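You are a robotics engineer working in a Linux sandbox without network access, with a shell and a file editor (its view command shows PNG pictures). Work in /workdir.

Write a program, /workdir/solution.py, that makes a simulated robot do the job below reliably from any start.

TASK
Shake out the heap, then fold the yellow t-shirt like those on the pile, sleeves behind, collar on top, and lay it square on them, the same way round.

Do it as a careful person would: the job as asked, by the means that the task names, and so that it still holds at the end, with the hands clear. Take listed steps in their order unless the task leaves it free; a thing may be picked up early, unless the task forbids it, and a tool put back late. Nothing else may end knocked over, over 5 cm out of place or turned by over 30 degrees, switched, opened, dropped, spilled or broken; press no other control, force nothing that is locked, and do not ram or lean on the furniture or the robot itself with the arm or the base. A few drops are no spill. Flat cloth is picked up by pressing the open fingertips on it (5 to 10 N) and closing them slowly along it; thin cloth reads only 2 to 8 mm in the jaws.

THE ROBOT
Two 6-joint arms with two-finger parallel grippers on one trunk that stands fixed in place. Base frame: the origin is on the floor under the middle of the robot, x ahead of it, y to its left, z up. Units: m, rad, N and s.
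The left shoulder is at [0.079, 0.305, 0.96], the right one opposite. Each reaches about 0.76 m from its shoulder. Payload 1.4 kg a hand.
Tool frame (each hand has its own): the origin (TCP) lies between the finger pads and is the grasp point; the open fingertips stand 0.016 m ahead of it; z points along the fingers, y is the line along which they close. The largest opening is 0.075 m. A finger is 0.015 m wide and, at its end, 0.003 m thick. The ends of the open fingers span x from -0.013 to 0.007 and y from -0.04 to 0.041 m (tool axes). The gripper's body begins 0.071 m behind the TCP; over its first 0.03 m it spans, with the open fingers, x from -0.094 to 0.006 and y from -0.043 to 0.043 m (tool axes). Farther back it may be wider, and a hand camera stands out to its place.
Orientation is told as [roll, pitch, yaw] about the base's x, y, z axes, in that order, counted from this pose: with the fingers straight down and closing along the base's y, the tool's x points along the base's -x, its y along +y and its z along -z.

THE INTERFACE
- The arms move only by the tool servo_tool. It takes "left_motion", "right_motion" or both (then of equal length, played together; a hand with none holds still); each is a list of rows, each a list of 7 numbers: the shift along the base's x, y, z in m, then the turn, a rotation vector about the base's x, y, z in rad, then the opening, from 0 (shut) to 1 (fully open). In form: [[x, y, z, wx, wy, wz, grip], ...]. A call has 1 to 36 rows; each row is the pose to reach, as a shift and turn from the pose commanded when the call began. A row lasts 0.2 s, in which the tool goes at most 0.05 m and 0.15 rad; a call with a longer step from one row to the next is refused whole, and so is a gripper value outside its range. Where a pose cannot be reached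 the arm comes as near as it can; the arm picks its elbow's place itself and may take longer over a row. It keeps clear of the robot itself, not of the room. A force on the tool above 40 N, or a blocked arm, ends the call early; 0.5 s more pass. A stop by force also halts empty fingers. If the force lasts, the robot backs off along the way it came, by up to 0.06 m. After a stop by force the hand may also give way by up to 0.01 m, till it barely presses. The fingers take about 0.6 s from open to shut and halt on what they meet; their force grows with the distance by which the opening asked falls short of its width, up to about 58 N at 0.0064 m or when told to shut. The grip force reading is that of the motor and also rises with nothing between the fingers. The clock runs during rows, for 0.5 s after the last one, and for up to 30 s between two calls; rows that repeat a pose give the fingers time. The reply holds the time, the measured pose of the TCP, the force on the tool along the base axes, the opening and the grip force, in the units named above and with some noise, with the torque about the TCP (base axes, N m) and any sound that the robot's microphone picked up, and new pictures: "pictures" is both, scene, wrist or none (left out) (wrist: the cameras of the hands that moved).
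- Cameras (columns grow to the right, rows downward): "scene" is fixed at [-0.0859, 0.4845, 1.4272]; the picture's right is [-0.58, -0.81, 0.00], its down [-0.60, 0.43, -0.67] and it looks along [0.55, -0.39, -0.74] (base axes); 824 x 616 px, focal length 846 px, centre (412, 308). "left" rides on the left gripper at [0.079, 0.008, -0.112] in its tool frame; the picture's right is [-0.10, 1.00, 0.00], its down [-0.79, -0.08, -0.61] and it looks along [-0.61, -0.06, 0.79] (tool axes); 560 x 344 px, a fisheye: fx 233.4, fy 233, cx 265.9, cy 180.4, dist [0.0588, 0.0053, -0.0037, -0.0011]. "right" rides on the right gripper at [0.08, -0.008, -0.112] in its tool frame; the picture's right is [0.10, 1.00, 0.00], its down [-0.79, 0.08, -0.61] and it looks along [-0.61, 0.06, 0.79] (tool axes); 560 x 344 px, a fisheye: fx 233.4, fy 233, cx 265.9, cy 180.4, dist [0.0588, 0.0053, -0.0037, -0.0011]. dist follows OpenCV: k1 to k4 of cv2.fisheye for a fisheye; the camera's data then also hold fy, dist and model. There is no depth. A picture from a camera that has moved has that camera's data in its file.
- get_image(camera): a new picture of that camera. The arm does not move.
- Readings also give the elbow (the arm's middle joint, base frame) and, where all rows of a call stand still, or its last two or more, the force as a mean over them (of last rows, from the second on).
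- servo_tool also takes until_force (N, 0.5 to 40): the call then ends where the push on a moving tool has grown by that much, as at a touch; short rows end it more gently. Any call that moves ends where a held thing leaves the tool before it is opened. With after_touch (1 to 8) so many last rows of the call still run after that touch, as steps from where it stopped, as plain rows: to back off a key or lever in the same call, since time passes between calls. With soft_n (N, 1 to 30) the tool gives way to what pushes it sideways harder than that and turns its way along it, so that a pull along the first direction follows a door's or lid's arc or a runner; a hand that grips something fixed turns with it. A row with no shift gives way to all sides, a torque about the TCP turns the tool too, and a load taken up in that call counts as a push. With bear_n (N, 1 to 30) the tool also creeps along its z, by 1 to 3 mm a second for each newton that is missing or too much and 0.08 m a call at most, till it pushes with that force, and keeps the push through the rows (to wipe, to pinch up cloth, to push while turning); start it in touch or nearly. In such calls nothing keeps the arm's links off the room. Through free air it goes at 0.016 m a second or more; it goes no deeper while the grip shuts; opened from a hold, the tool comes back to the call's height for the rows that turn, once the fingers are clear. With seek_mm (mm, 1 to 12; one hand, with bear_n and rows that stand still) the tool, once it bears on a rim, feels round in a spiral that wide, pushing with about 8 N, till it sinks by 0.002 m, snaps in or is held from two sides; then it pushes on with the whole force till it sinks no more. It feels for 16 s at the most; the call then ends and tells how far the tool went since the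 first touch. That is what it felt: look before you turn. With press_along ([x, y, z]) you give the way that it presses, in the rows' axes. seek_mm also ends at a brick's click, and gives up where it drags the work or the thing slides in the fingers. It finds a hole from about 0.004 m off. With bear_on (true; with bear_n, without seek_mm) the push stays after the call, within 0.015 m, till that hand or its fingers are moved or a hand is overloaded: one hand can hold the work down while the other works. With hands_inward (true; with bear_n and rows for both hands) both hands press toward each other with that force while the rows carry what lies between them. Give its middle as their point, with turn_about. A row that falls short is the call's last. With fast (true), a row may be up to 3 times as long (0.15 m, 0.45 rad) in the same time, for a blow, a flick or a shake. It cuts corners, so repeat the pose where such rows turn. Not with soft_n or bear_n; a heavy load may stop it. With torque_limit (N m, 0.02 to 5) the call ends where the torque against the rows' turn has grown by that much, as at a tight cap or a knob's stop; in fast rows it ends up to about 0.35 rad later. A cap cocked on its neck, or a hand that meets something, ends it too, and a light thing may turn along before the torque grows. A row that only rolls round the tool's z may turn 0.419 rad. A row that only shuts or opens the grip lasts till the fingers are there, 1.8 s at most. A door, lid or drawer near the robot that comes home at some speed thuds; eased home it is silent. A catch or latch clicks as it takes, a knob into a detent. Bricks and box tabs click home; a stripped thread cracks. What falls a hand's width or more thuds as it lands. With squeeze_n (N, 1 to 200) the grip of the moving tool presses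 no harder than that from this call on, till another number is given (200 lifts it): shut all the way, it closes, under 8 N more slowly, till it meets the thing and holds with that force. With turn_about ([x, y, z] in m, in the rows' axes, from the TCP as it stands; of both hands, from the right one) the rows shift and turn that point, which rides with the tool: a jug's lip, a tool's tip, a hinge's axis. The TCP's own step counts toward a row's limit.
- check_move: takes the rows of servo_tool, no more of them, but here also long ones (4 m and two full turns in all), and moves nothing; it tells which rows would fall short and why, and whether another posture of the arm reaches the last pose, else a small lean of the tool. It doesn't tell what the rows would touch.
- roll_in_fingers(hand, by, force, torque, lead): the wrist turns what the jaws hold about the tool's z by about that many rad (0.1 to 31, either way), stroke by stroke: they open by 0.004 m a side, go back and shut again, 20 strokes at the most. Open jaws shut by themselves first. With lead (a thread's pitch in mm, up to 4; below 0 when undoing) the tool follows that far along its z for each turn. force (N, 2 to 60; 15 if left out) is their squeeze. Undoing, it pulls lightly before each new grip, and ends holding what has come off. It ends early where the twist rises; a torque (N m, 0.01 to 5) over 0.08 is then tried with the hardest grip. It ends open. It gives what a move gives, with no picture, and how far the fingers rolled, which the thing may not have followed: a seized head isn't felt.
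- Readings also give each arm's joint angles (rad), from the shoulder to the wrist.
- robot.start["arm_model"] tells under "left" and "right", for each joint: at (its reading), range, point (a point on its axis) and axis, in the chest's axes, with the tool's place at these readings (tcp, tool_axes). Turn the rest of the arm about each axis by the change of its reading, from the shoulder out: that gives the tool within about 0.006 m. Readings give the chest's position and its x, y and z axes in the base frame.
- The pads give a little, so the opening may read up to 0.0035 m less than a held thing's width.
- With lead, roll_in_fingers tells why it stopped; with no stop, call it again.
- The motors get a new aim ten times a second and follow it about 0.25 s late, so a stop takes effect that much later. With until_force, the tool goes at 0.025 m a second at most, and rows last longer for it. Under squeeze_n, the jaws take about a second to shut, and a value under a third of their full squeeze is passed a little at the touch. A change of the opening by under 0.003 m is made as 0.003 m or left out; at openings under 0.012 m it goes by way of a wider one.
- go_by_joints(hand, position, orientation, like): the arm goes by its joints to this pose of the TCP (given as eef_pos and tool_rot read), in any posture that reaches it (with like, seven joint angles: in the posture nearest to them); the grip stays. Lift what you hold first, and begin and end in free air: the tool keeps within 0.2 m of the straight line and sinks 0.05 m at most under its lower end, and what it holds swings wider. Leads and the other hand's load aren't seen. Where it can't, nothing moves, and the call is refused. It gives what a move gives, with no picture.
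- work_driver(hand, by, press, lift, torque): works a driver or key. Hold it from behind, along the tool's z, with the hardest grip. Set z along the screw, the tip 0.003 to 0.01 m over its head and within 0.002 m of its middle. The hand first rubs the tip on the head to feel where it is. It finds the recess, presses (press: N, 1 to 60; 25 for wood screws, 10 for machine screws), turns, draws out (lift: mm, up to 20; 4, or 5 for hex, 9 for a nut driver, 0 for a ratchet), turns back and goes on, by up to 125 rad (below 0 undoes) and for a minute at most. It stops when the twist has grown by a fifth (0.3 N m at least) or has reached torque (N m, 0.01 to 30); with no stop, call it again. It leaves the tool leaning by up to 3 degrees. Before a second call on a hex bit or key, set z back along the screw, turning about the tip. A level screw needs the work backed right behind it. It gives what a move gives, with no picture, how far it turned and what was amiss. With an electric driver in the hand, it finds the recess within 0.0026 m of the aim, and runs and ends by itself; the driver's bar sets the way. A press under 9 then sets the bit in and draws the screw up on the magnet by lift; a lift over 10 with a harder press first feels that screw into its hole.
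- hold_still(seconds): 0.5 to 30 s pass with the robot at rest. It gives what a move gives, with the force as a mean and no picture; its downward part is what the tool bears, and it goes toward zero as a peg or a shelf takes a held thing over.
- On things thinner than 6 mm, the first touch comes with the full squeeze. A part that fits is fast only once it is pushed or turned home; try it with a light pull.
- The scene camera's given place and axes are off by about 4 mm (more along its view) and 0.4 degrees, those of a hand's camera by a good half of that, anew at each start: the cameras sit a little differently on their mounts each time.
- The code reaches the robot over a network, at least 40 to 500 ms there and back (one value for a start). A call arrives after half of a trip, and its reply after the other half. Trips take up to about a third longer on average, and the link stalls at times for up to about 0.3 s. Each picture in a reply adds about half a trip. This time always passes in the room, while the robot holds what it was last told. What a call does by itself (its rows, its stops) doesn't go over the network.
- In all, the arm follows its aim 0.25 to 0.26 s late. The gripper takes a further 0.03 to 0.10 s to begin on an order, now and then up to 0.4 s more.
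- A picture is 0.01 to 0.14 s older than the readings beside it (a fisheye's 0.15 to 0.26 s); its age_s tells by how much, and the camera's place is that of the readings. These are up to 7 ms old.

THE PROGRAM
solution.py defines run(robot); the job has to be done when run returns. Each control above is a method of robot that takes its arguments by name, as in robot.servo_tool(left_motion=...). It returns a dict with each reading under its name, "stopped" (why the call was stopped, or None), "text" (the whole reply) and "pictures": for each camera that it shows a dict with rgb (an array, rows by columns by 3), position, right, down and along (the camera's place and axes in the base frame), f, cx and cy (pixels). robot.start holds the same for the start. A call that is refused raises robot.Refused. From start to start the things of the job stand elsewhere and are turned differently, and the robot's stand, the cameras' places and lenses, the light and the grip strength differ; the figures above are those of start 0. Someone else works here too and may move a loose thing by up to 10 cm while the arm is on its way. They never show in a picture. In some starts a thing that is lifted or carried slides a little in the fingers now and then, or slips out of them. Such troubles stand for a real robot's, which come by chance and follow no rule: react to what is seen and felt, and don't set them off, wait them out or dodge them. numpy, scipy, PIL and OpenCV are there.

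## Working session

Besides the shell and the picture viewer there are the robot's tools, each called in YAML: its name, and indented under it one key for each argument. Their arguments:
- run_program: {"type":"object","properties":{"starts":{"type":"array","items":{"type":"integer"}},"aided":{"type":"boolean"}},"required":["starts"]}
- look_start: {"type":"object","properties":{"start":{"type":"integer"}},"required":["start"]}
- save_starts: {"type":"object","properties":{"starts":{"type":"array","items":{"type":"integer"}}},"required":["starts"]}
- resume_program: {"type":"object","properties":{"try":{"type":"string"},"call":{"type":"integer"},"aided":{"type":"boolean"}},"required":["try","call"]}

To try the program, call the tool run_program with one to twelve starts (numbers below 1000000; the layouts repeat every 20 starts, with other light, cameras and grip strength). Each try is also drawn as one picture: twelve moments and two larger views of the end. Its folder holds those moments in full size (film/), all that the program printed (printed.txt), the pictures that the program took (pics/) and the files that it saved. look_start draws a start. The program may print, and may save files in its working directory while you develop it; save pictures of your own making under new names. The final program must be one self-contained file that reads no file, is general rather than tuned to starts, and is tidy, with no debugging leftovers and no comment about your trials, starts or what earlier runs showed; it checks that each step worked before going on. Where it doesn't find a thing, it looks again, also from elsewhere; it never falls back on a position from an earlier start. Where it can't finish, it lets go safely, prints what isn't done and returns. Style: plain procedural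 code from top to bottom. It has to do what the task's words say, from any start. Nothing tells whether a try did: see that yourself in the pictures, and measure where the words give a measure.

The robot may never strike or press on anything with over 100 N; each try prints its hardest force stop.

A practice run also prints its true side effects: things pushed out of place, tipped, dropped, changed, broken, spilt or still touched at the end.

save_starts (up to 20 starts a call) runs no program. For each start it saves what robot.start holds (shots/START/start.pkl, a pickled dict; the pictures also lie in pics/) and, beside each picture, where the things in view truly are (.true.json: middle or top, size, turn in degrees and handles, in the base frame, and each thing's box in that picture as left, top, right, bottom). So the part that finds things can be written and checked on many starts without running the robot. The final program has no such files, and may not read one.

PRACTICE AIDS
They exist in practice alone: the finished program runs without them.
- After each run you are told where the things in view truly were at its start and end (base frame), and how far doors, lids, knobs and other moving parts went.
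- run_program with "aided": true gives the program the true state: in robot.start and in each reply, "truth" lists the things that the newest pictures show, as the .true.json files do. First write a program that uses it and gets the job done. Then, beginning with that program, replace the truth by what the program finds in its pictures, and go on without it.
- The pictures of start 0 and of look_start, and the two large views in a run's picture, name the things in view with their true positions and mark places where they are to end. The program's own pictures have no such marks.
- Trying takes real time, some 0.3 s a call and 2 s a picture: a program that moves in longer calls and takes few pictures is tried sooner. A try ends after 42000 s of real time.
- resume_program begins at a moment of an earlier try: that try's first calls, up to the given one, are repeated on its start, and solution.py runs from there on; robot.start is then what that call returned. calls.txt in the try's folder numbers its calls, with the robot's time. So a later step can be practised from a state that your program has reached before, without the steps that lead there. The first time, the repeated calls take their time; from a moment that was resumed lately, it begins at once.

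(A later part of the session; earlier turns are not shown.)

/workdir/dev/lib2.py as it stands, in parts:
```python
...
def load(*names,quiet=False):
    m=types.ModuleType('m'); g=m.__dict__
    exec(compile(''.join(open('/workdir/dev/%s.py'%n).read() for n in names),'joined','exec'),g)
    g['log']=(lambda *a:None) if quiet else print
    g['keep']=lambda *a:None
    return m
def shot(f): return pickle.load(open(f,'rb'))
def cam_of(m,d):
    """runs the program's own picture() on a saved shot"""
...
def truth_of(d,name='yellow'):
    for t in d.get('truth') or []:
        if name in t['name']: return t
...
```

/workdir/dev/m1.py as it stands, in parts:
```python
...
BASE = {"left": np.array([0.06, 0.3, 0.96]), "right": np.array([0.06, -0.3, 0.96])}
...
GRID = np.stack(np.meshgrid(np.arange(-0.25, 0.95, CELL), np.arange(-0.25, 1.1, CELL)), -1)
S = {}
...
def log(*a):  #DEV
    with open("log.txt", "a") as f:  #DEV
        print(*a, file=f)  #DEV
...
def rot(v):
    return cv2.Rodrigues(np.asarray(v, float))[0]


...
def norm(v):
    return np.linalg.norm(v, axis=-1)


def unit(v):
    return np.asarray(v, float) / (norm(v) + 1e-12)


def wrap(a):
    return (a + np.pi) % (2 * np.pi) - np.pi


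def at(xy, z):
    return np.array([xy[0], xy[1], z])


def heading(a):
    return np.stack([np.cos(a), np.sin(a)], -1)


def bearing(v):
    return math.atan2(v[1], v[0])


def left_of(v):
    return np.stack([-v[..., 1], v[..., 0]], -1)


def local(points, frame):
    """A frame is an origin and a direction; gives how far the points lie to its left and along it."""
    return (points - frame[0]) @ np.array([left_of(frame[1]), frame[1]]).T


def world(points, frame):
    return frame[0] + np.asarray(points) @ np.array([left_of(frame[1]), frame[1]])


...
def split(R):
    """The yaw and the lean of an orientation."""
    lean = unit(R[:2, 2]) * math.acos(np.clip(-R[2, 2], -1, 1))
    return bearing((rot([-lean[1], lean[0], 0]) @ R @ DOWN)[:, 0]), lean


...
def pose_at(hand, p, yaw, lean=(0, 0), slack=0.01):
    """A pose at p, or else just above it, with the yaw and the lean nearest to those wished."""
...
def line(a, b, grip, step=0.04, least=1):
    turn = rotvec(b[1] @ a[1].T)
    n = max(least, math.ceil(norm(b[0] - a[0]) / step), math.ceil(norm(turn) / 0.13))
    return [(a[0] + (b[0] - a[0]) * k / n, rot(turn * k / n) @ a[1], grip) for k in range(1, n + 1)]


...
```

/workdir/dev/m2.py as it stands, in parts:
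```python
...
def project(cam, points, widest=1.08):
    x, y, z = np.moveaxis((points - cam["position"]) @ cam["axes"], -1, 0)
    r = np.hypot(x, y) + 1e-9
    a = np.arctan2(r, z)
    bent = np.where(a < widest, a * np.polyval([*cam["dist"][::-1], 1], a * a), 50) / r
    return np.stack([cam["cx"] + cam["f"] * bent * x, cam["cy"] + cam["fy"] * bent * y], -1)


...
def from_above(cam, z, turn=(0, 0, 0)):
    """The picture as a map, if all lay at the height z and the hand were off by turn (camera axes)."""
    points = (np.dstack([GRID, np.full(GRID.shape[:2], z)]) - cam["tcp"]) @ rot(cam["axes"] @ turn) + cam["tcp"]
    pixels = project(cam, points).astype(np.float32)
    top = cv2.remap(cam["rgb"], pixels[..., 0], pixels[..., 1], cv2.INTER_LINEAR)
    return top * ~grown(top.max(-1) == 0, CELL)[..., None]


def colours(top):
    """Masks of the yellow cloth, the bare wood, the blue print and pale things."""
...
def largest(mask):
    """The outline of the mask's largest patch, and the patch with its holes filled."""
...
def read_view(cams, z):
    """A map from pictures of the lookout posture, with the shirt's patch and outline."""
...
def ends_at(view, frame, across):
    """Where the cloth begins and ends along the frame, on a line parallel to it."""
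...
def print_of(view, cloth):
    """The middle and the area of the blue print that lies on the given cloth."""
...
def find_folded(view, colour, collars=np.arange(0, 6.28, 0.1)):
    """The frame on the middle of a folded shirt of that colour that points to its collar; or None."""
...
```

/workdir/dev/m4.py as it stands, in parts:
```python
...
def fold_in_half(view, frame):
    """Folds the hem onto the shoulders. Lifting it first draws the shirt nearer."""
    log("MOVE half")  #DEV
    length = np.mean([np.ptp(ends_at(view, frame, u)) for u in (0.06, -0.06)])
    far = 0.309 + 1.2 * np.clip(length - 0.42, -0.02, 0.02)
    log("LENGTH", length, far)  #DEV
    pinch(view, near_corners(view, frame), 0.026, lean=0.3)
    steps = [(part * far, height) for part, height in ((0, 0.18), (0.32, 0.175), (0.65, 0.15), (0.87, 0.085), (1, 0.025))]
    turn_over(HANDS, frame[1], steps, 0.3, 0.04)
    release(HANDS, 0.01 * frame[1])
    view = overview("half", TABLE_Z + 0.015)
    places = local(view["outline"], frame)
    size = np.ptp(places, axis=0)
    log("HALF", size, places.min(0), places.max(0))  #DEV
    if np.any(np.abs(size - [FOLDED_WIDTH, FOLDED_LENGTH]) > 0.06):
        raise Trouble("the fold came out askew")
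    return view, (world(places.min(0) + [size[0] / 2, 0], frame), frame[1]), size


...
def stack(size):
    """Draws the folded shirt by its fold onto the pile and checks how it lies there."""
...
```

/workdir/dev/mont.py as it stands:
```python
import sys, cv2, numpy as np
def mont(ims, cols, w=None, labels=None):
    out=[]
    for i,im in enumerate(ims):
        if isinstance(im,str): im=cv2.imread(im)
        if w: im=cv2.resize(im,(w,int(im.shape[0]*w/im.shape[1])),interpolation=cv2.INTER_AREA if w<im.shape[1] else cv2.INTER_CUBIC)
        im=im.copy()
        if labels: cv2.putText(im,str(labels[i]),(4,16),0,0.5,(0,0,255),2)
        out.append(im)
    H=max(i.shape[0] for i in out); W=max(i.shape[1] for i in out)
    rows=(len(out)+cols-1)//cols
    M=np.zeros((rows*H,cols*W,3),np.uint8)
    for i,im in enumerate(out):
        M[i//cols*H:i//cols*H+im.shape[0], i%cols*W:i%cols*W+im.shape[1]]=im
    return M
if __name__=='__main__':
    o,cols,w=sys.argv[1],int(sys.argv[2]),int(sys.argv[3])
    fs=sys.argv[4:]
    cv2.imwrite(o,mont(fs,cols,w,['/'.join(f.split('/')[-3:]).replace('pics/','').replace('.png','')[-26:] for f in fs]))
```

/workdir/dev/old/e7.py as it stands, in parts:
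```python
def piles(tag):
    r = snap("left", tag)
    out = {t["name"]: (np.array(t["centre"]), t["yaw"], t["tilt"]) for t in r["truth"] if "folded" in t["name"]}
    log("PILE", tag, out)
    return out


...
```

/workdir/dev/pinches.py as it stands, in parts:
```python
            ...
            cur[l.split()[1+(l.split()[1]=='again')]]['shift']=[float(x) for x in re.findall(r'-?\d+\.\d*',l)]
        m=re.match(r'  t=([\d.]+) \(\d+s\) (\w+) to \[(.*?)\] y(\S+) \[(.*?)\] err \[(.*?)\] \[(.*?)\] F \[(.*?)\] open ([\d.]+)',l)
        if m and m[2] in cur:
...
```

```bash
cd /workdir; cat > /tmp/t6.py <<'EOF'
import sys,re; sys.path.insert(0,'/workdir/dev')
from lib2 import *
import final
m=final.m
def rect(cam,fr,z,hu,w0,w1,step,turn=(0,0,0)):
    pts=m.world(np.stack(np.meshgrid(-np.arange(-hu,hu,step),-np.arange(-w1,-w0,step)),-1),fr)
    P=(np.dstack([pts,np.full(pts.shape[:2],z)])-cam['tcp'])@m.rot(cam['axes']@turn)+cam['tcp']
    pix=m.project(cam,P).astype(np.float32)
    return np.ascontiguousarray(cv2.remap(cam['rgb'],pix[...,0],pix[...,1],cv2.INTER_CUBIC)[...,::-1]), (lambda q:(int((hu-q[0])/step),int((w1-q[1])/step)))
ims=[];names=[]
for r in sys.argv[1:]:
    allf=sorted(glob.glob(r+'/shot_*.pkl')); ps=[i for i,f in enumerate(allf) if f.endswith('pinched.pkl')]
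    if not ps: continue
    d=shot(allf[ps[0]]); p,R=d['pose']; tip=(p+0.016*R[:,2])[:2]
    df=shot([f for f in allf if f.endswith('flipped.pkl')][0]); v=m.read_view([cam_of(m,df)],0.755); fo=m.find_folded(v,'yellow',np.pi+np.arange(-1,1.01,0.1))
    fr=(tip,fo[1]); row=[]
    for dd in (shot(allf[ps[0]-1]),d):
        cam=cam_of(m,dd); im,P=rect(cam,fr,0.76,0.16,-0.09,0.23,0.0015)
        cv2.line(im,P((0,0.23)),P((0,-0.09)),(0,0,255),1); cv2.circle(im,P((0,0)),3,(0,255,0),-1); row.append(im)
        c=m.colours(m.from_above(cam,0.765)); spot,area=m.print_of(c,c['yellow'])
        if spot is not None: print(r[-2:],'fish',m.local(spot,fr),'%.4f'%area,end=' | ')
    spot,area=m.print_of(v,v['yellow']); pl=m.local(v['outline'],fo); t=truth_of(d)
    print('lookout fish',m.local(spot,fo),'mass',m.local(m.GRID[v['patch']].mean(0),fo),'edge %.3f'%m.ends_at(v,fo,0)[0],'axis off %.2f'%m.wrap(2*(m.bearing(R[:2,1])-m.bearing(fo[1]))),'true centre-tip',m.local(np.array(t['centre'][:2]),fr),'neck',m.local(np.array(t['neck'][:2]),fr))
    ims.append(np.hstack(row)); names.append(r[-7:])
cv2.imwrite('/workdir/view/a.png',mont(ims,3,None,names))
EOF
python3 /tmp/t6.py runs/028_*
```

```text
25 fish [-0.007  0.033] 0.0030 | 25 fish [-0.015  0.036] 0.0016 | lookout fish [-0.005 -0.033] mass [-0.002  0.004] edge -0.111 axis off -0.01 true centre-tip [-0.001  0.066] neck [0.003 0.168]
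28 fish [-0.011  0.047] 0.0031 | 28 fish [-0.017  0.048] 0.0026 | lookout fish [-0.012 -0.015] mass [0.002 0.002] edge -0.117 axis off -0.00 true centre-tip [0.003 0.064] neck [-0.003  0.179]
32 fish [-0.009  0.047] 0.0030 | 32 fish [-0.05  0.03] 0.0000 | lookout fish [ 0.005 -0.023] mass [-0.001  0.001] edge -0.108 axis off -0.02 true centre-tip [-0.012  0.049] neck [-0.019  0.166]
33 fish [-0.012  0.036] 0.0022 | 33 fish [-0.018  0.039] 0.0016 | lookout fish [ 0.003 -0.035] mass [0.001 0.004] edge -0.109 axis off -0.03 true centre-tip [-0.014  0.064] neck [-0.008  0.164]
36 fish [-0.009  0.049] 0.0025 | 36 fish [-0.008  0.046] 0.0023 | lookout fish [ 0.024 -0.016] mass [-0.008 -0.003] edge -0.107 axis off -0.02 true centre-tip [-0.017  0.043] neck [-0.025  0.167]
40 fish [-0.004  0.049] 0.0031 | 40 fish [-0.007  0.042] 0.0018 | lookout fish [-0.004 -0.025] mass [-0.002 -0.002] edge -0.112 axis off -0.01 true centre-tip [0.005 0.05 ] neck [-0.001  0.159]
41 fish [-0.011  0.048] 0.0041 | 41 fish [-0.017  0.044] 0.0027 | lookout fish [-0.001 -0.033] mass [-0.001 -0.001] edge -0.119 axis off -0.01 true centre-tip [-0.018  0.055] neck [-0.014  0.162]
42 fish [-0.007  0.056] 0.0040 | 42 fish [-0.017  0.047] 0.0030 | lookout fish [-0.013 -0.025] mass [-0.001  0.003] edge -0.114 axis off -0.01 true centre-tip [0.009 0.058] neck [-0.004  0.171]
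43 fish [0.002 0.058] 0.0019 | 43 fish [0.002 0.056] 0.0021 | lookout fish [ 0.    -0.021] mass [0.    0.002] edge -0.125 axis off -0.01 true centre-tip [0.009 0.057] neck [0.008 0.178]
```

View /workdir/view/a.png

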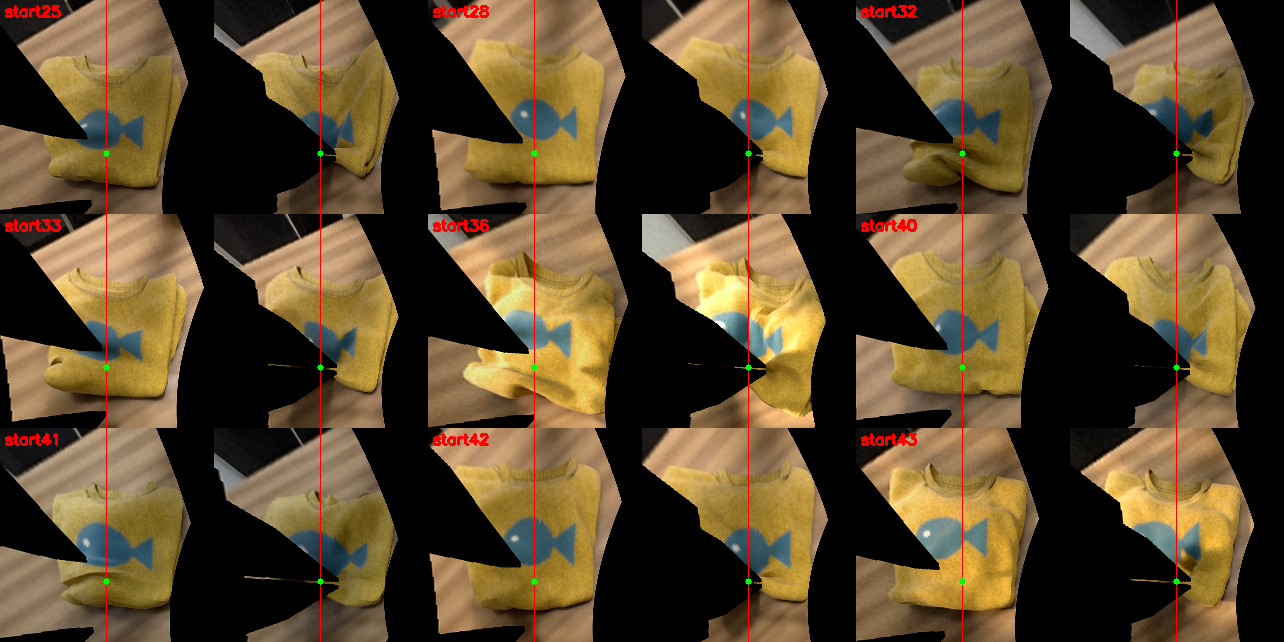

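```bash
cd /workdir; python3 - <<'EOF'
import sys; sys.path.insert(0,'/workdir/dev')
from lib2 import *
m=load('m1','m2',quiet=True)
P=pickle.load(open('/tmp/piles.pkl','rb'))
for k,t in sorted(P.items()):
    pile=(np.array(t['centre'][:2]),m.heading(np.radians(t['yaw']+90)))
    c=m.world(np.array([[-0.0945,-0.1145],[0.0945,-0.1145],[-0.0945,0.1145]]),pile)
    print(k,pile[0],'dir %.0f'%(t['yaw']+90),'near corners',c[0].round(3),c[1].round(3),c[2].round(3),'gap y %.3f'%(c[:,1].min()-0.435))
EOF
echo; grep -n -B8 -A3 "TROUBLE" runs/028_start33/log.txt | cut -c1-230 | head -40; echo; grep -n -B12 "TROUBLE" runs/028_start35/log.txt | cut -c1-230 | head -32
```

```text
0 [0.078 0.584] dir 47 near corners [0.069 0.436] [-0.069  0.565] [0.225 0.603] gap y 0.001
1 [0.046 0.622] dir 30 near corners [-0.006  0.483] [-0.1    0.647] [0.192 0.597] gap y 0.048
2 [0.011 0.572] dir 43 near corners [-0.008  0.425] [-0.137  0.563] [0.159 0.581] gap y -0.010
3 [0.    0.594] dir 42 near corners [-0.022  0.447] [-0.148  0.588] [0.148 0.6  ] gap y 0.012
4 [0.089 0.601] dir 68 near corners [0.134 0.459] [-0.042  0.53 ] [0.22  0.672] gap y 0.024
6 [0.026 0.636] dir 64 near corners [0.061 0.492] [-0.109  0.575] [0.161 0.697] gap y 0.057
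7 [0.07  0.641] dir 32 near corners [0.023 0.5  ] [-0.077  0.66 ] [0.217 0.622] gap y 0.065
8 [0.069 0.629] dir 18 near corners [-0.011  0.504] [-0.069  0.683] [0.207 0.575] gap y 0.069
10 [0.048 0.572] dir 50 near corners [0.047 0.424] [-0.098  0.545] [0.194 0.599] gap y -0.011
11 [0.095 0.602] dir 46 near corners [0.083 0.454] [-0.053  0.585] [0.243 0.619] gap y 0.019
12 [-0.026  0.585] dir 39 near corners [-0.056  0.44 ] [-0.174  0.586] [0.122 0.584] gap y 0.005
13 [0.04  0.641] dir 37 near corners [0.005 0.497] [-0.108  0.648] [0.188 0.634] gap y 0.062
14 [0.045 0.658] dir 68 near corners [0.09  0.516] [-0.086  0.587] [0.176 0.729] gap y 0.081
15 [0.031 0.655] dir 63 near corners [0.063 0.51 ] [-0.105  0.596] [0.167 0.714] gap y 0.075
16 [0.066 0.591] dir 50 near corners [0.065 0.443] [-0.08   0.564] [0.212 0.618] gap y 0.008
17 [0.049 0.563] dir 67 near corners [0.091 0.421] [-0.083  0.495] [0.181 0.631] gap y -0.014
18 [0.032 0.614] dir 58 near corners [0.051 0.467] [-0.109  0.567] [0.173 0.661] gap y 0.032
19 [0.042 0.565] dir 15 near corners [-0.044  0.444] [-0.093  0.627] [0.177 0.503] gap y 0.009

13-  t=12.3 (23s) left to [0.285 0.472 0.759] y0.1 [ 0.  -0.1] err [0.    0.002 0.001] [ 0.009 -0.004 -0.001] F [3.9, 2.7, 2.6] open 0.0506   
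14-  t=13.1 (21s) left to [0.285 0.472 0.754] y0.1 [ 0.  -0.1] err [0.    0.002 0.004] [ 0.011 -0.004 -0.003] F [0.4, 0.6, 11.9] open 0.0504   
15-  t=19.5 (205s) left to [0.288 0.446 0.754] y0.1 [ 0.  -0.1] err [-0.003  0.002  0.003] [ 0.01   0.007 -0.01 ] F [0.4, 2.3, 6.5] open 0.0046   
16-  t=22.9 (107s) left to [0.42 0.6  1.34] y0.0 [1. 1.] err [ 0.004 -0.003  0.   ] [ 0.003 -0.014 -0.012] F [-5.2, -2.8, -8.8] open 0.0041   
17-  t=25.9 (63s) left to [0.42 0.6  1.34] y0.0 [1. 1.] err [-0.004  0.003  0.003] [0.001 0.01  0.007] F [-4.3, -1.7, -9.0] open 0.0041   
18-SNAP 4 hang scene [[0.405, 0.627, 0.878], [0.453, 0.58, 0.918], [0.468, 0.563, 1.162], [0.408, 0.672, 1.037]] [0.413, 0.646, 1.279] 0.11 1.322
19-  t=30.3 (86s) left to [0.42  0.07  0.772] y0.0 [0.  0.4] err [ 0.01  -0.004 -0.004] [-0.013 -0.04  -0.011] F [-7.1, 7.1, 2.2] open 0.0043   
20-  t=31.3 (21s) left to [0.428 0.035 0.885] y-0.0 [0.2 0.2] err [ 0.008  0.031 -0.121] [ 0.16   0.148 -0.016] F [-3.4, 3.3, -1.7] open 0.0353 stopped in row 2 (left hand): the force on the tool passed its limit at 40 N (the read
21:TROUBLE a move was stopped: stopped in row 2 (left hand): the force on the tool passed its limit at 40 N (the readings are from after the stop); the commanded pose is now the measured one
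22-  t=33.3 (21s) left to [0.433 0.05  0.882] y-0.1 [0.2 0.3] err [-0.001  0.001  0.001] [ 0.004 -0.001  0.01 ] F [8.3, -7.3, 1.5] open 0.0353   
23-  t=37.3 (6s) left to [0.407 0.204 1.251] y1.7 [ 0.8 -0.2] err [-0.002 -0.001 -0.002] [ 0.014  0.001 -0.007] F [3.7, 0.1, 5.7] open 0.0084   
24-  t=37.3 (6s) right to [ 0.38 -0.23  0.98] y0.3 [0. 0.] err [ 0.001  0.    -0.   ] [-0.005  0.    -0.005] F [-2.1, 0.0, -1.2] open 0.0082   
--
27-MOVE tip
28-PINCH left (array([0.42 , 0.516]), array([-0.093, -0.996])) (-0.09300638269858945, array([-0.008, -0.09 ])) r 0.414 opening 0.051
29-  t=41.7 (6s) left to [0.416 0.51  0.816] y-0.1 [-0.  -0.1] err [ 0.    -0.001  0.003] [-0.002  0.005  0.009] F [0.8, 0.8, 1.5] open 0.0511   
30-shift left [-0.02   0.004] agree 0.97
31-eps [-0.035  0.042  0.013]
32-  t=43.5 (14s) left to [0.396 0.514 0.751] y-0.1 [-0.  -0.1] err [0.001 0.001 0.007] [-0.001  0.005  0.001] F [-2.3, -2.0, 12.8] open 0.0509   
33-  t=45.3 (36s) left to [0.394 0.489 0.751] y-0.1 [-0.  -0.1] err [-0.002  0.008  0.005] [ 0.02   0.017 -0.013] F [-2.8, 0.9, 10.6] open 0.0017   
34-  t=48.6 (73s) left to [0.42 0.6  1.34] y0.0 [1. 1.] err [ 0.003 -0.001 -0.003] [-0.009  0.004 -0.006] F [-4.2, -2.2, -8.6] open 0.0012   
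35:TROUBLE the shirt slipped out of the fingers
36-  t=51.4 (47s) left to [0.38  0.552 1.428] y-0.0 [1.1 1.3] err [-0.001  0.002  0.   ] [ 0.002 -0.001  0.006] F [2.9, 1.7, 7.0] open 0.0353   
37-  t=56.4 (8s) left to [0.407 0.204 1.251] y1.7 [ 0.8 -0.2] err [0.002 0.002 0.003] [ 0.01  -0.004 -0.005] F [3.0, -0.4, 4.5] open 0.0067   
38-  t=56.4 (8s) right to [ 0.38 -0.23  0.98] y0.3 [0. 0.] err [-0.    -0.001 -0.   ] [-0.001 -0.003 -0.   ] F [4.3, 1.2, 1.3] open 0.0082   

105-   hem? [0.382 0.472] [0.67  0.364] score 0.63 body 0.97 straight 0.39 beside 0.17 width 0.308 seam -0.003
106-   hem? [0.618 0.28 ] [0.566 0.054] score -0.04 body 0.99 straight 0.43 beside 0.91 width 0.232 seam -0.003
107-STATE pair hem ((array([0.424, 0.072]), array([0.126, 0.992])), np.float64(0.28627259736132626)) print 0.0
108-   room 0.15 0.03811532056571756
109-   room 0.35 0.04521905689091801
110-MOVE hem
111-   room 0.15 0.03811532056571756
112-   room 0.35 0.04521905689091801
113-PINCH left (array([0.301, 0.085]), array([0.126, 0.992])) (-0.13240264720339165, array([0.15 , 0.071])) r 0.322 opening 0.040
114-PINCH right (array([0.546, 0.053]), array([0.126, 0.992])) (-0.15543225058807458, array([ 0.636, -0.002])) r 0.597 opening 0.040
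115-  t=117.8 (9s) left to [0.3   0.085 0.817] y-0.1 [0.2 0.1] err [ 0.07  -0.     0.157] [-0.27  -0.136  0.565] F [-0.4, -0.2, -2.1] open 0.0398 stopped in row 12 (left hand): the arm was blocked (arm near the other arm); the com
116-  t=117.8 (9s) right to [0.541 0.054 0.817] y-0.2 [ 0.6 -0. ] err [-0.002 -0.003  0.005] [ 0.001 -0.001  0.008] F [-4.8, -3.7, -0.7] open 0.0398 stopped in row 12 (left hand): the arm was blocked (arm near the other arm); the 
117:TROUBLE a move was stopped: stopped in row 12 (left hand): the arm was blocked (arm near the other arm); the commanded pose is now the measured one
--
123-   hem? [0.566 0.056] [0.282 0.09 ] score 0.81 body 1.00 straight 0.79 beside 0.00 width 0.286 seam -0.007
124-   hem? [0.38  0.474] [0.67  0.366] score 0.69 body 0.97 straight 0.42 beside 0.13 width 0.309 seam -0.002
125-STATE failed hem ((array([0.424, 0.073]), array([0.119, 0.993])), np.float64(0.2860279706602136)) print 0.0
126-   room 0.15 0.03840769194536504
127-   room 0.35 0.04543134380356048
128-MOVE hem
129-   room 0.15 0.03840769194536504
130-   room 0.35 0.04543134380356048
131-PINCH left (array([0.302, 0.085]), array([0.119, 0.993])) (-0.12546577752556543, array([0.15 , 0.072])) r 0.322 opening 0.040
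132-PINCH right (array([0.546, 0.054]), array([0.119, 0.993])) (-0.1484953809102484, array([0.636, 0.002])) r 0.598 opening 0.040
133-  t=126.4 (8s) left to [0.3   0.086 0.817] y-0.1 [0.1 0.1] err [0.079 0.002 0.171] [-0.305 -0.141  0.635] F [-0.7, -0.8, -2.2] open 0.0395 stopped in row 12 (left hand): the arm was blocked (arm near the other arm); the comman
134-  t=126.4 (8s) right to [0.541 0.055 0.817] y-0.1 [0.6 0. ] err [-0.     0.002  0.011] [0.012 0.007 0.019] F [-1.9, -1.0, -2.3] open 0.0395 stopped in row 12 (left hand): the arm was blocked (arm near the other arm); the comma
135:TROUBLE a move was stopped: stopped in row 12 (left hand): the arm was blocked (arm near the other arm); the commanded pose is now the measured one
--
142-   hem? [0.382 0.472] [0.672 0.36 ] score 0.60 body 0.96 straight 0.29 beside 0.16 width 0.311 seam -0.002
143-   hem? [0.62  0.282] [0.566 0.054] score -0.06 body 0.99 straight 0.41 beside 0.90 width 0.234 seam -0.006
144-STATE failed hem ((array([0.424, 0.072]), array([0.126, 0.992])), np.float64(0.28627259736132626)) print 0.0
145-   room 0.15 0.03812256113467262
```

```bash
cd /workdir; for s in 29 42 38 32; do echo "== $s"; grep -B9 "TROUBLE" runs/028_start$s/log.txt | grep -v "^SNAP\|^eps\|folded\|hem?" | cut -c1-200; done; sed -n '/MOVE flip/,/PILE/p' runs/028_start32/log.txt | grep "t=" | cut -c1-170
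```

```text
== 29
shift left [-0.01   0.004] agree 0.94
shift right [-0.002 -0.   ] agree 0.95
  t=78.0 (25s) left to [0.513 0.522 0.753] y-0.5 [ 0.2 -0.2] err [ 0.001 -0.002  0.007] [-0.006 -0.011  0.005] F [5.6, 3.7, 12.2] open 0.0461   
  t=78.0 (25s) right to [0.407 0.074 0.751] y-0.4 [0.1 0.1] err [-0.     0.     0.008] [ 0.005  0.002 -0.005] F [5.0, 3.9, 14.3] open 0.0458   
  t=84.3 (132s) left to [0.501 0.502 0.753] y-0.5 [ 0.2 -0.2] err [0.009 0.008 0.006] [ 0.025 -0.033 -0.005] F [3.4, 4.1, 12.2] open 0.0013   
  t=84.3 (132s) right to [0.416 0.095 0.751] y-0.4 [0.1 0.1] err [-0.001  0.001  0.009] [ 0.012  0.015 -0.001] F [-3.3, -6.2, 12.6] open 0.0045   
  t=87.6 (70s) left to [0.314 0.501 1.21 ] y-0.6 [0.5 0.5] err [-0.001 -0.005 -0.001] [-0.019 -0.005 -0.004] F [-2.3, -2.6, -6.6] open 0.001   
  t=87.6 (70s) right to [0.206 0.099 1.21 ] y-0.4 [0.2 0.6] err [ 0.001 -0.001 -0.005] [-0.007  0.002  0.002] F [3.9, 5.3, 6.6] open 0.0038   
TROUBLE the shirt slipped out of the fingers
--
STATE pair hem None print 0.000444
   peak 0.2384867008305615 (array([0.3  , 0.178]), array([ 0.994, -0.106])) (array([0.63 , 0.382]), array([-0.982,  0.191]))
   room 0.15 0.106908990473635
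MOVE pair
   room 0.15 0.106908990473635
PINCH left (array([0.63 , 0.382]), array([-0.982,  0.191])) (0.7527852357514279, array([0.343, 0.451])) r 0.561 opening 0.046
PINCH right (array([0.3  , 0.178]), array([ 0.994, -0.106])) (1.4775007434446774, array([0.117, 0.27 ])) r 0.535 opening 0.046
  t=202.2 (9s) left to [0.617 0.367 0.817] y0.8 [0.3 0.5] err [-0.002 -0.015  0.081] [ 0.002 -0.073  0.065] F [-7.4, -0.1, 0.1] open 0.0459  ['row 11 (row 11: the arm would meet the other arm; short b
  t=202.2 (9s) right to [0.303 0.176 0.817] y1.5 [0.1 0.3] err [-0.003 -0.001  0.029] [0.047 0.003 0.   ] F [1.1, 4.1, 2.7] open 0.0456   
TROUBLE an arm fell short of its goal
== 42
STATE pair hem None print 0.0
   peak 0.37302100822227613 (array([0.24 , 0.296]), array([ 0.907, -0.422])) (array([0.664, 0.366]), array([-0.879, -0.477]))
   room 0.15 0.05814259841913899
MOVE pair
   room 0.15 0.05814259841913899
PINCH left (array([0.664, 0.366]), array([-0.879, -0.477])) (-0.34413045906241746, array([ 0.559, -0.303])) r 0.589 opening 0.046
PINCH right (array([0.24 , 0.296]), array([ 0.907, -0.422])) (1.3647014083074733, array([0.223, 0.595])) r 0.613 opening 0.046
  t=134.0 (7s) left to [0.644 0.377 0.817] y-0.3 [ 0.6 -0.3] err [-0.033 -0.057  0.154] [-0.154  0.081  0.422] F [-10.5, -1.9, -1.9] open 0.0463  ['row 12 (row 12: the arm would meet the other arm; sh
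  t=134.0 (7s) right to [0.241 0.285 0.817] y1.4 [0.2 0.6] err [ 0.048 -0.04   0.062] [-0.059  0.024 -0.092] F [-4.0, -10.9, -0.9] open 0.0459  ['row 12 (row 12: the arm would meet the other arm; shor
TROUBLE an arm fell short of its goal
== 38
  t=75.7 (30s) right to [0.418 0.071 0.752] y-0.2 [0.2 0.1] err [-0.     0.002  0.009] [ 0.006  0.003 -0.003] F [3.5, 4.8, 6.7] open 0.0589   
  t=77.4 (43s) right to [0.424 0.1   0.752] y-0.2 [0.2 0.1] err [-0.001 -0.001  0.005] [-0.001  0.001  0.01 ] F [-5.4, -6.2, 3.4] open 0.0023   
  t=80.6 (65s) left to [0.319 0.522 1.21 ] y-0.5 [0.5 0.5] err [ 0.004 -0.001 -0.004] [-0.018 -0.002 -0.007] F [-3.7, -0.6, -4.8] open 0.0015   
  t=80.6 (65s) right to [0.201 0.078 1.21 ] y-0.3 [0.2 0.6] err [-0.001  0.002  0.001] [ 0.006 -0.003  0.012] F [-2.0, -5.1, -7.5] open 0.0023   
  t=83.3 (49s) left to [0.319 0.522 1.21 ] y-0.5 [0.5 0.5] err [-0.004  0.006  0.001] [0.007 0.001 0.006] F [-2.1, -2.3, -5.4] open 0.0015   
  t=83.3 (49s) right to [0.201 0.078 1.21 ] y-0.3 [0.2 0.6] err [ 0.004 -0.003  0.003] [ 0.001 -0.002  0.005] F [-1.5, -3.8, -6.2] open 0.0023   
  t=87.0 (62s) left to [0.609 0.409 0.772] y-0.5 [0.3 0.2] err [ 0.002  0.001 -0.001] [ 0.012 -0.002 -0.009] F [-10.2, 0.3, 1.5] open 0.0011   
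  t=87.0 (62s) right to [ 0.491 -0.035  0.772] y-0.3 [-0.1  0.3] err [-0.003  0.002  0.002] [ 0.002 -0.001 -0.013] F [-6.6, -1.7, 2.5] open 0.0023   
TROUBLE the shirt slipped out of the fingers
== 32
PINCH left (array([0.346, 0.443]), array([-0.319, -0.948])) (-0.32474759169345335, array([-0.029, -0.085])) r 0.317 opening 0.040
  t=175.1 (8s) left to [0.343 0.444 0.816] y-0.3 [-0.  -0.1] err [-0.     0.001  0.001] [-0.001 -0.005  0.004] F [-2.3, -1.6, 0.5] open 0.0399   
shift left [-0.     0.002] agree 0.96
  t=177.1 (14s) left to [0.343 0.446 0.751] y-0.3 [-0.  -0.1] err [-0.    -0.     0.006] [ 0.002 -0.005  0.004] F [-1.1, -1.3, 18.5] open 0.0396   
  t=177.9 (13s) left to [0.343 0.446 0.759] y-0.3 [-0.  -0.1] err [-0.    -0.001  0.   ] [ 0.    -0.002  0.002] F [2.2, 0.7, 1.4] open 0.0398   
  t=178.8 (14s) left to [0.343 0.446 0.753] y-0.3 [-0.  -0.1] err [ 0.    -0.     0.004] [ 0.002 -0.003  0.002] F [-2.1, -0.6, 12.0] open 0.0398   
  t=180.2 (29s) left to [0.337 0.427 0.753] y-0.3 [-0.  -0.1] err [0.001 0.006 0.003] [ 0.027  0.005 -0.012] F [3.7, 3.8, 10.9] open 0.0018   
  t=181.9 (27s) left to [0.321 0.333 0.769] y-0.3 [0.1 0.6] err [0.011 0.066 0.023] [-0.4    0.079  0.001] F [0.9, 0.4, -0.3] open 0.0 stopped in row 3 (left hand): the held thing left the tool; the c
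TROUBLE a move was stopped: stopped in row 3 (left hand): the held thing left the tool; the commanded pose is now the measured one
  t=331.3 (18s) left to [0.473 0.317 0.819] y1.2 [-0.  -0.3] err [-0.     0.002  0.001] [0.011 0.005 0.009] F [-2.4, 0.1, 2.0] open 0.0476   
  t=331.3 (18s) right to [0.395 0.177 0.817] y1.2 [0.3 0.4] err [-0.001 -0.     0.001] [ 0.006 -0.001 -0.01 ] F [-0.7, -1.9, 1.4] open 0.0484   
  t=333.6 (61s) left to [0.469 0.313 0.755] y1.2 [-0.  -0.3] err [ 0.001 -0.001  0.003] [-0.013 -0.007  0.002] F [-5.9, -0.7, 5.7] open 0.0476   
  t=333.6 (61s) right to [0.391 0.198 0.755] y1.2 [0.3 0.5] err [0.011 0.01  0.017] [ 0.035 -0.057 -0.002] F [-3.6, -6.8, 15.7] open 0.0484   
  t=334.4 (40s) right to [0.391 0.198 0.761] y1.2 [0.3 0.5] err [0.011 0.01  0.013] [ 0.035 -0.057 -0.002] F [-3.9, -6.6, 9.4] open 0.0484   
  t=340.7 (323s) left to [0.491 0.303 0.755] y1.2 [-0.  -0.3] err [-0.004 -0.003  0.005] [-0.029  0.009 -0.009] F [-5.2, 1.3, 5.6] open 0.0076   
  t=340.7 (323s) right to [0.413 0.189 0.761] y1.2 [0.3 0.5] err [0.006 0.014 0.014] [ 0.054 -0.036  0.004] F [2.1, 6.8, 9.4] open 0.008   
  t=344.2 (160s) left to [0.25  0.281 0.985] y1.7 [ 0.  -0.3] err [ 0.002 -0.    -0.001] [-0.007 -0.004 -0.005] F [2.5, 0.2, 0.9] open 0.0073   
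  t=344.2 (160s) right to [0.25  0.159 0.985] y1.8 [0.  0.4] err [ 0.001  0.    -0.002] [ 0.005 -0.007 -0.005] F [3.0, 6.7, 2.9] open 0.0071   
  t=347.4 (127s) left to [0.51  0.281 0.772] y1.8 [-0.3 -0.2] err [ 0.008  0.001 -0.003] [-0.005 -0.051 -0.006] F [-13.1, -1.0, 2.0] open 0.0073   
  t=347.4 (127s) right to [0.51  0.159 0.772] y1.8 [0.1 0.8] err [-0.002  0.003  0.005] [ 0.004 -0.001  0.004] F [-0.4, 0.5, 2.1] open 0.0071   
  t=350.1 (80s) left to [0.566 0.29  0.889] y1.7 [ 0.  -0.2] err [-0.009  0.001  0.001] [0.011 0.046 0.005] F [-10.4, -2.0, -1.5] open 0.0302   
  t=350.1 (80s) right to [0.545 0.115 0.896] y1.8 [0.2 0.9] err [ 0.001 -0.002 -0.007] [-0.018  0.003 -0.001] F [11.0, 7.1, -1.1] open 0.0302   
  t=354.6 (11s) left to [0.11  0.656 1.251] y-2.9 [0.1 0.8] err [ 0.001 -0.     0.001] [-0.006 -0.008 -0.012] F [-0.8, 2.7, 3.6] open 0.0064   
  t=354.6 (11s) right to [ 0.38 -0.23  0.98] y0.3 [0. 0.] err [-0.001  0.001  0.001] [ 0.002 -0.005  0.011] F [1.7, 0.9, -0.5] open 0.0084   
  t=356.9 (4s) left to [-0.033  0.648  1.251] y-2.5 [-0.2  0.7] err [-0.001 -0.001 -0.   ] [ 0.    -0.     0.008] F [-0.2, 2.2, 2.8] open 0.0064   
  t=356.9 (4s) right to [ 0.38 -0.23  0.98] y0.3 [0. 0.] err [-0.    -0.001  0.001] [ 0.001 -0.005  0.   ] F [1.3, 0.3, 0.1] open 0.0084   
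  t=361.0 (8s) left to [-0.091  0.568  0.862] y2.3 [0. 0.] err [ 0.001 -0.     0.001] [ 0.003 -0.009  0.003] F [-0.1, 0.2, 3.2] open 0.0064   
```

```bash
cd /workdir; cat > /tmp/t7.py <<'EOF'
import sys,re,glob; sys.path.insert(0,'/workdir/dev')
from lib2 import *
m=load('m1','m2',quiet=True)
num=lambda s:[float(x) for x in re.findall(r'-?\d+\.\d*(?:e-?\d+)?',s)]
print('empty readings',sorted(float(re.search(r'open ([\d.]+)',l)[1]) for f in glob.glob('runs/02[78]_*/log.txt') for l in open(f) if l.startswith('  t=') and float(re.search(r'open ([\d.]+)',l)[1])<0.0016))
for r in sorted(glob.glob('runs/028_*')):
    L=open(r+'/log.txt').read().split('\n')
    for tag in ('MOVE half','MOVE flip'):
        if tag not in L: continue
        i=L.index(tag); j=next(k for k in range(i,len(L)) if L[k].startswith('eps')); out=[]
        for l in L[i:j]:
            if l.startswith('shift'): out.append(l[6:].replace(' agree',''))
        for l in L[j+1:j+3]:
            out.append(re.search(r'err (\[.*?\])',l)[1]+' Fz '+re.search(r'F \[.*?, ([-\d.]+)\]',l)[1])
        print(r[-2:],tag[5:],' | '.join(out))
for r in sorted(glob.glob('runs/028_*'))+['runs/027_start24','runs/027_start31']:
    g=sorted(glob.glob(r+'/shot_*left_towing.pkl'))
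    if not g: continue
    l=[x for x in open(r+'/log.txt') if x.startswith('PILE')][-1].split('close')[1]; v=num(l)[:4]; pile=(np.array(v[:2]),m.unit(v[2:]))
    d=shot(g[0]); cam=cam_of(m,d); c=m.colours(m.from_above(cam,0.76)); o=m.largest(c['yellow'])[0]; u,w=m.local(o,pile).T
    hand=m.local((d['pose'][0]+0.016*d['pose'][1][:,2])[:2],pile); s=''
    for depth in (0.04,0.06,0.08):
        e=u[w>np.quantile(w,0.9)-depth]; s+=' | %.3f %.3f mid %.3f'%(e.max(),e.min(),(e.max()+e.min())/2)
    pts=m.local(m.GRID[m.largest(c['yellow'])[1]],pile); e=pts[pts[:,1]>np.quantile(w,0.9)-0.05]
    print(r[-2:],'hand',hand,'wmax %.3f'%np.quantile(w,0.9),s,'mass %.3f'%e[:,0].mean())
for d in (0,-0.15,-0.33):
  for o in ((0.25,0.22),(0.24,0.25),(0.24,0.21)):
    fr=(np.array(o),m.heading(d)); out=[]
    for h,s in (('left',1),('right',-1)):
        p=m.at(m.world([s*0.072,0.255],fr),0.772); wish=-0.4*fr[1]-0.3*s*m.left_of(fr[1]); m.S['pile']=None
        P,R=m.pose_at(h,p,d+np.pi/2,wish); out.append('%s r %.2f lean(u,w) %s'%(h,m.norm(p[:2]-m.BASE[h][:2]),m.local(m.split(R)[1],(0,fr[1])).round(2)))
    print(d,o,*out,'corner x+y %.3f'%m.world([-0.095,0.035],fr).sum())
EOF
python3 /tmp/t7.py; grep -h "would meet" runs/028_*/log.txt | sed 's/.*\[.row/row/' | cut -c1-400
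```

```text
empty readings [0.0, 0.0, 0.0, 0.0, 0.0, 0.0, 0.0, 0.0, 0.0, 0.0, 0.0, 0.0, 0.0, 0.0, 0.0, 0.0, 0.0007, 0.001, 0.001, 0.0011, 0.0011, 0.0012, 0.0012, 0.0013, 0.0014, 0.0014, 0.0014, 0.0014, 0.0014, 0.0014, 0.0014, 0.0014, 0.0015, 0.0015, 0.0015, 0.0015, 0.0015, 0.0015, 0.0015, 0.0015, 0.0015, 0.0015, 0.0015, 0.0015, 0.0015, 0.0015, 0.0015, 0.0015, 0.0015, 0.0015, 0.0015, 0.0015]
25 half left [-0.006  0.004] 0.98 | right [-0.    0.01] 0.97 | [ 0.002 -0.002  0.003] Fz 6.5 | [-0.001 -0.001  0.011] Fz 16.9
25 flip left [-0.006 -0.   ] 0.98 | right [-0.008 -0.004] 0.96 | [-0.    -0.004  0.004] Fz 8.6 | [0.002 0.001 0.008] Fz 13.2
28 half left [-0.     0.006] 0.99 | right [ 0.014 -0.002] 0.98 | [ 0.002 -0.004  0.004] Fz 10.8 | [0.    0.002 0.002] Fz 1.9
28 flip left [-0.     0.004] 0.99 | right [ 0.004 -0.012] 0.98 | [ 0.    -0.003  0.007] Fz 10.9 | [0.001 0.003 0.002] Fz 5.0
32 half left [-0.006  0.004] 0.99 | right [-0.006  0.032] 0.98 | again right [-0.006  0.036] 0.98 | [ 0.001 -0.001  0.   ] Fz 2.8 | [0.001 0.002 0.015] Fz 17.9
32 flip left [-0.004 -0.004] 0.99 | right [-0.004  0.022] 0.97 | [ 0.001 -0.001  0.003] Fz 5.7 | [0.011 0.01  0.017] Fz 15.7
33 half left [-0.002  0.01 ] 0.99 | right [ 0.006 -0.006] 0.98 | [ 0.001 -0.001 -0.001] Fz 3.9 | [-0.001 -0.001  0.006] Fz 10.6
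33 flip left [-0.002  0.002] 0.98 | right [-0.004 -0.016] 0.98 | [ 0.001 -0.002  0.005] Fz 7.6 | [0.001 0.001 0.004] Fz 5.1
36 half left [-0.004  0.002] 0.99 | right [-0.004  0.014] 0.97 | [ 0.    -0.002  0.003] Fz 8.9 | [ 0.   -0.    0.01] Fz 17.1
36 flip left [-0.004 -0.002] 0.98 | right [-0.002  0.002] 0.98 | [ 0.001 -0.004  0.005] Fz 9.1 | [0.002 0.002 0.009] Fz 14.7
40 half left [-0.     0.002] 0.99 | right [-0.002  0.02 ] 0.99 | [-0.    -0.     0.003] Fz 16.2 | [ 0.001 -0.001  0.012] Fz 22.5
40 flip left [0.004 0.002] 0.98 | right [0.004 0.008] 0.98 | [ 0.001 -0.004  0.003] Fz 6.0 | [0.005 0.006 0.012] Fz 11.1
41 half left [-0.004  0.004] 0.99 | right [-0.01  0.02] 0.98 | [-0.    -0.001  0.002] Fz 6.8 | [ 0.003 -0.001  0.013] Fz 20.5
41 flip left [-0.004 -0.   ] 0.99 | right [-0.01  0.01] 0.98 | [ 0.001 -0.002  0.006] Fz 8.8 | [0.001 0.001 0.011] Fz 16.6
42 half left [-0.    -0.004] 0.99 | right [-0.006 -0.   ] 0.99 | [-0.001  0.001  0.006] Fz 20.1 | [-0.001 -0.001  0.007] Fz 13.5
42 flip left [0.004 0.004] 0.98 | right [-0.008 -0.006] 0.99 | [-0.    -0.002  0.005] Fz 11.5 | [0.005 0.003 0.005] Fz 7.6
43 half left [-0.     0.004] 0.99 | right [-0.004  0.016] 0.99 | [ 0.001 -0.001  0.003] Fz 8.5 | [-0.    -0.002  0.008] Fz 15.2
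43 flip left [-0. -0.] 0.99 | right [-0.004  0.008] 0.97 | [-0.001 -0.002  0.004] Fz 7.5 | [0.002 0.003 0.009] Fz 10.3
25 hand [0.004 0.06 ] wmax 0.209  | 0.132 -0.105 mid 0.013 | 0.132 -0.106 mid 0.013 | 0.132 -0.106 mid 0.013 mass 0.021
28 hand [0.003 0.063] wmax 0.224  | 0.127 -0.088 mid 0.019 | 0.131 -0.090 mid 0.020 | 0.131 -0.091 mid 0.020 mass 0.019
32 hand [0.001 0.051] wmax 0.201  | 0.121 -0.066 mid 0.027 | 0.121 -0.072 mid 0.024 | 0.121 -0.077 mid 0.022 mass 0.013
33 hand [0.001 0.055] wmax 0.223  | 0.159 -0.097 mid 0.031 | 0.159 -0.097 mid 0.031 | 0.159 -0.097 mid 0.031 mass 0.029
36 hand [0.001 0.057] wmax 0.204  | 0.098 -0.107 mid -0.005 | 0.113 -0.107 mid 0.003 | 0.113 -0.107 mid 0.003 mass -0.006
40 hand [0.007 0.065] wmax 0.207  | 0.121 -0.085 mid 0.018 | 0.122 -0.095 mid 0.013 | 0.122 -0.095 mid 0.013 mass 0.025
41 hand [0.004 0.066] wmax 0.217  | 0.111 -0.086 mid 0.013 | 0.115 -0.086 mid 0.014 | 0.115 -0.086 mid 0.014 mass 0.005
42 hand [0.005 0.063] wmax 0.212  | 0.119 -0.101 mid 0.009 | 0.123 -0.101 mid 0.011 | 0.123 -0.101 mid 0.011 mass 0.002
43 hand [0.003 0.051] wmax 0.218  | 0.131 -0.087 mid 0.022 | 0.139 -0.110 mid 0.014 | 0.139 -0.112 mid 0.014 mass 0.029
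24 hand [0.001 0.06 ] wmax 0.221  | 0.085 -0.098 mid -0.007 | 0.100 -0.098 mid 0.001 | 0.111 -0.098 mid 0.007 mass -0.004
31 hand [0.006 0.063] wmax 0.252  | 0.091 -0.108 mid -0.009 | 0.105 -0.108 mid -0.001 | 0.119 -0.108 mid 0.005 mass -0.004
0 (0.25, 0.22) left r 0.45 lean(u,w) [-0.3  -0.24] right r 0.63 lean(u,w) [0.78 0.08] corner x+y 0.410
0 (0.24, 0.25) left r 0.44 lean(u,w) [-0.3  -0.24] right r 0.65 lean(u,w) [0.86 0.08] corner x+y 0.430
0 (0.24, 0.21) left r 0.44 lean(u,w) [-0.3  -0.32] right r 0.62 lean(u,w) [0.78 0.  ] corner x+y 0.390
-0.15 (0.25, 0.22) left r 0.46 lean(u,w) [-0.26 -0.16] right r 0.60 lean(u,w) [ 0.74 -0.14] corner x+y 0.391
-0.15 (0.24, 0.25) left r 0.44 lean(u,w) [-0.28 -0.24] right r 0.61 lean(u,w) [0.61 0.04] corner x+y 0.411
-0.15 (0.24, 0.21) left r 0.45 lean(u,w) [-0.28 -0.24] right r 0.58 lean(u,w) [ 0.66 -0.13] corner x+y 0.371
-0.33 (0.25, 0.22) left r 0.46 lean(u,w) [-0.2 -0.1] right r 0.55 lean(u,w) [ 0.45 -0.2 ] corner x+y 0.371
-0.33 (0.24, 0.25) left r 0.45 lean(u,w) [-0.22 -0.17] right r 0.56 lean(u,w) [ 0.58 -0.33] corner x+y 0.391
-0.33 (0.24, 0.21) left r 0.46 lean(u,w) [-0.22 -0.17] right r 0.54 lean(u,w) [ 0.5 -0.3] corner x+y 0.351
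row 11 (row 11: the arm would meet the other arm; short by 0.034 m and 0.105 rad)'] 
row 12 (row 12: the arm would meet the other arm; short by 0.014 m and 0.07 rad)'] 
row 7 (row 7: the arm would meet the other arm; short by 0.006 m and 0.0 rad)'] 
row 12 (row 12: the arm would meet the other arm; short by 0.024 m and 0.122 rad)'] 
row 12 (row 12: the arm would meet the other arm; short by 0.021 m and 0.105 rad)'] 
row 8 (row 8: the arm would meet the other arm; short by 0.03 m and 0.035 rad)'] 
row 12 (row 12: the arm would meet the other arm; short by 0.012 m and 0.052 rad)'] 
row 12 (row 12: the arm would meet the other arm; short by 0.017 m and 0.035 rad)'] 
```

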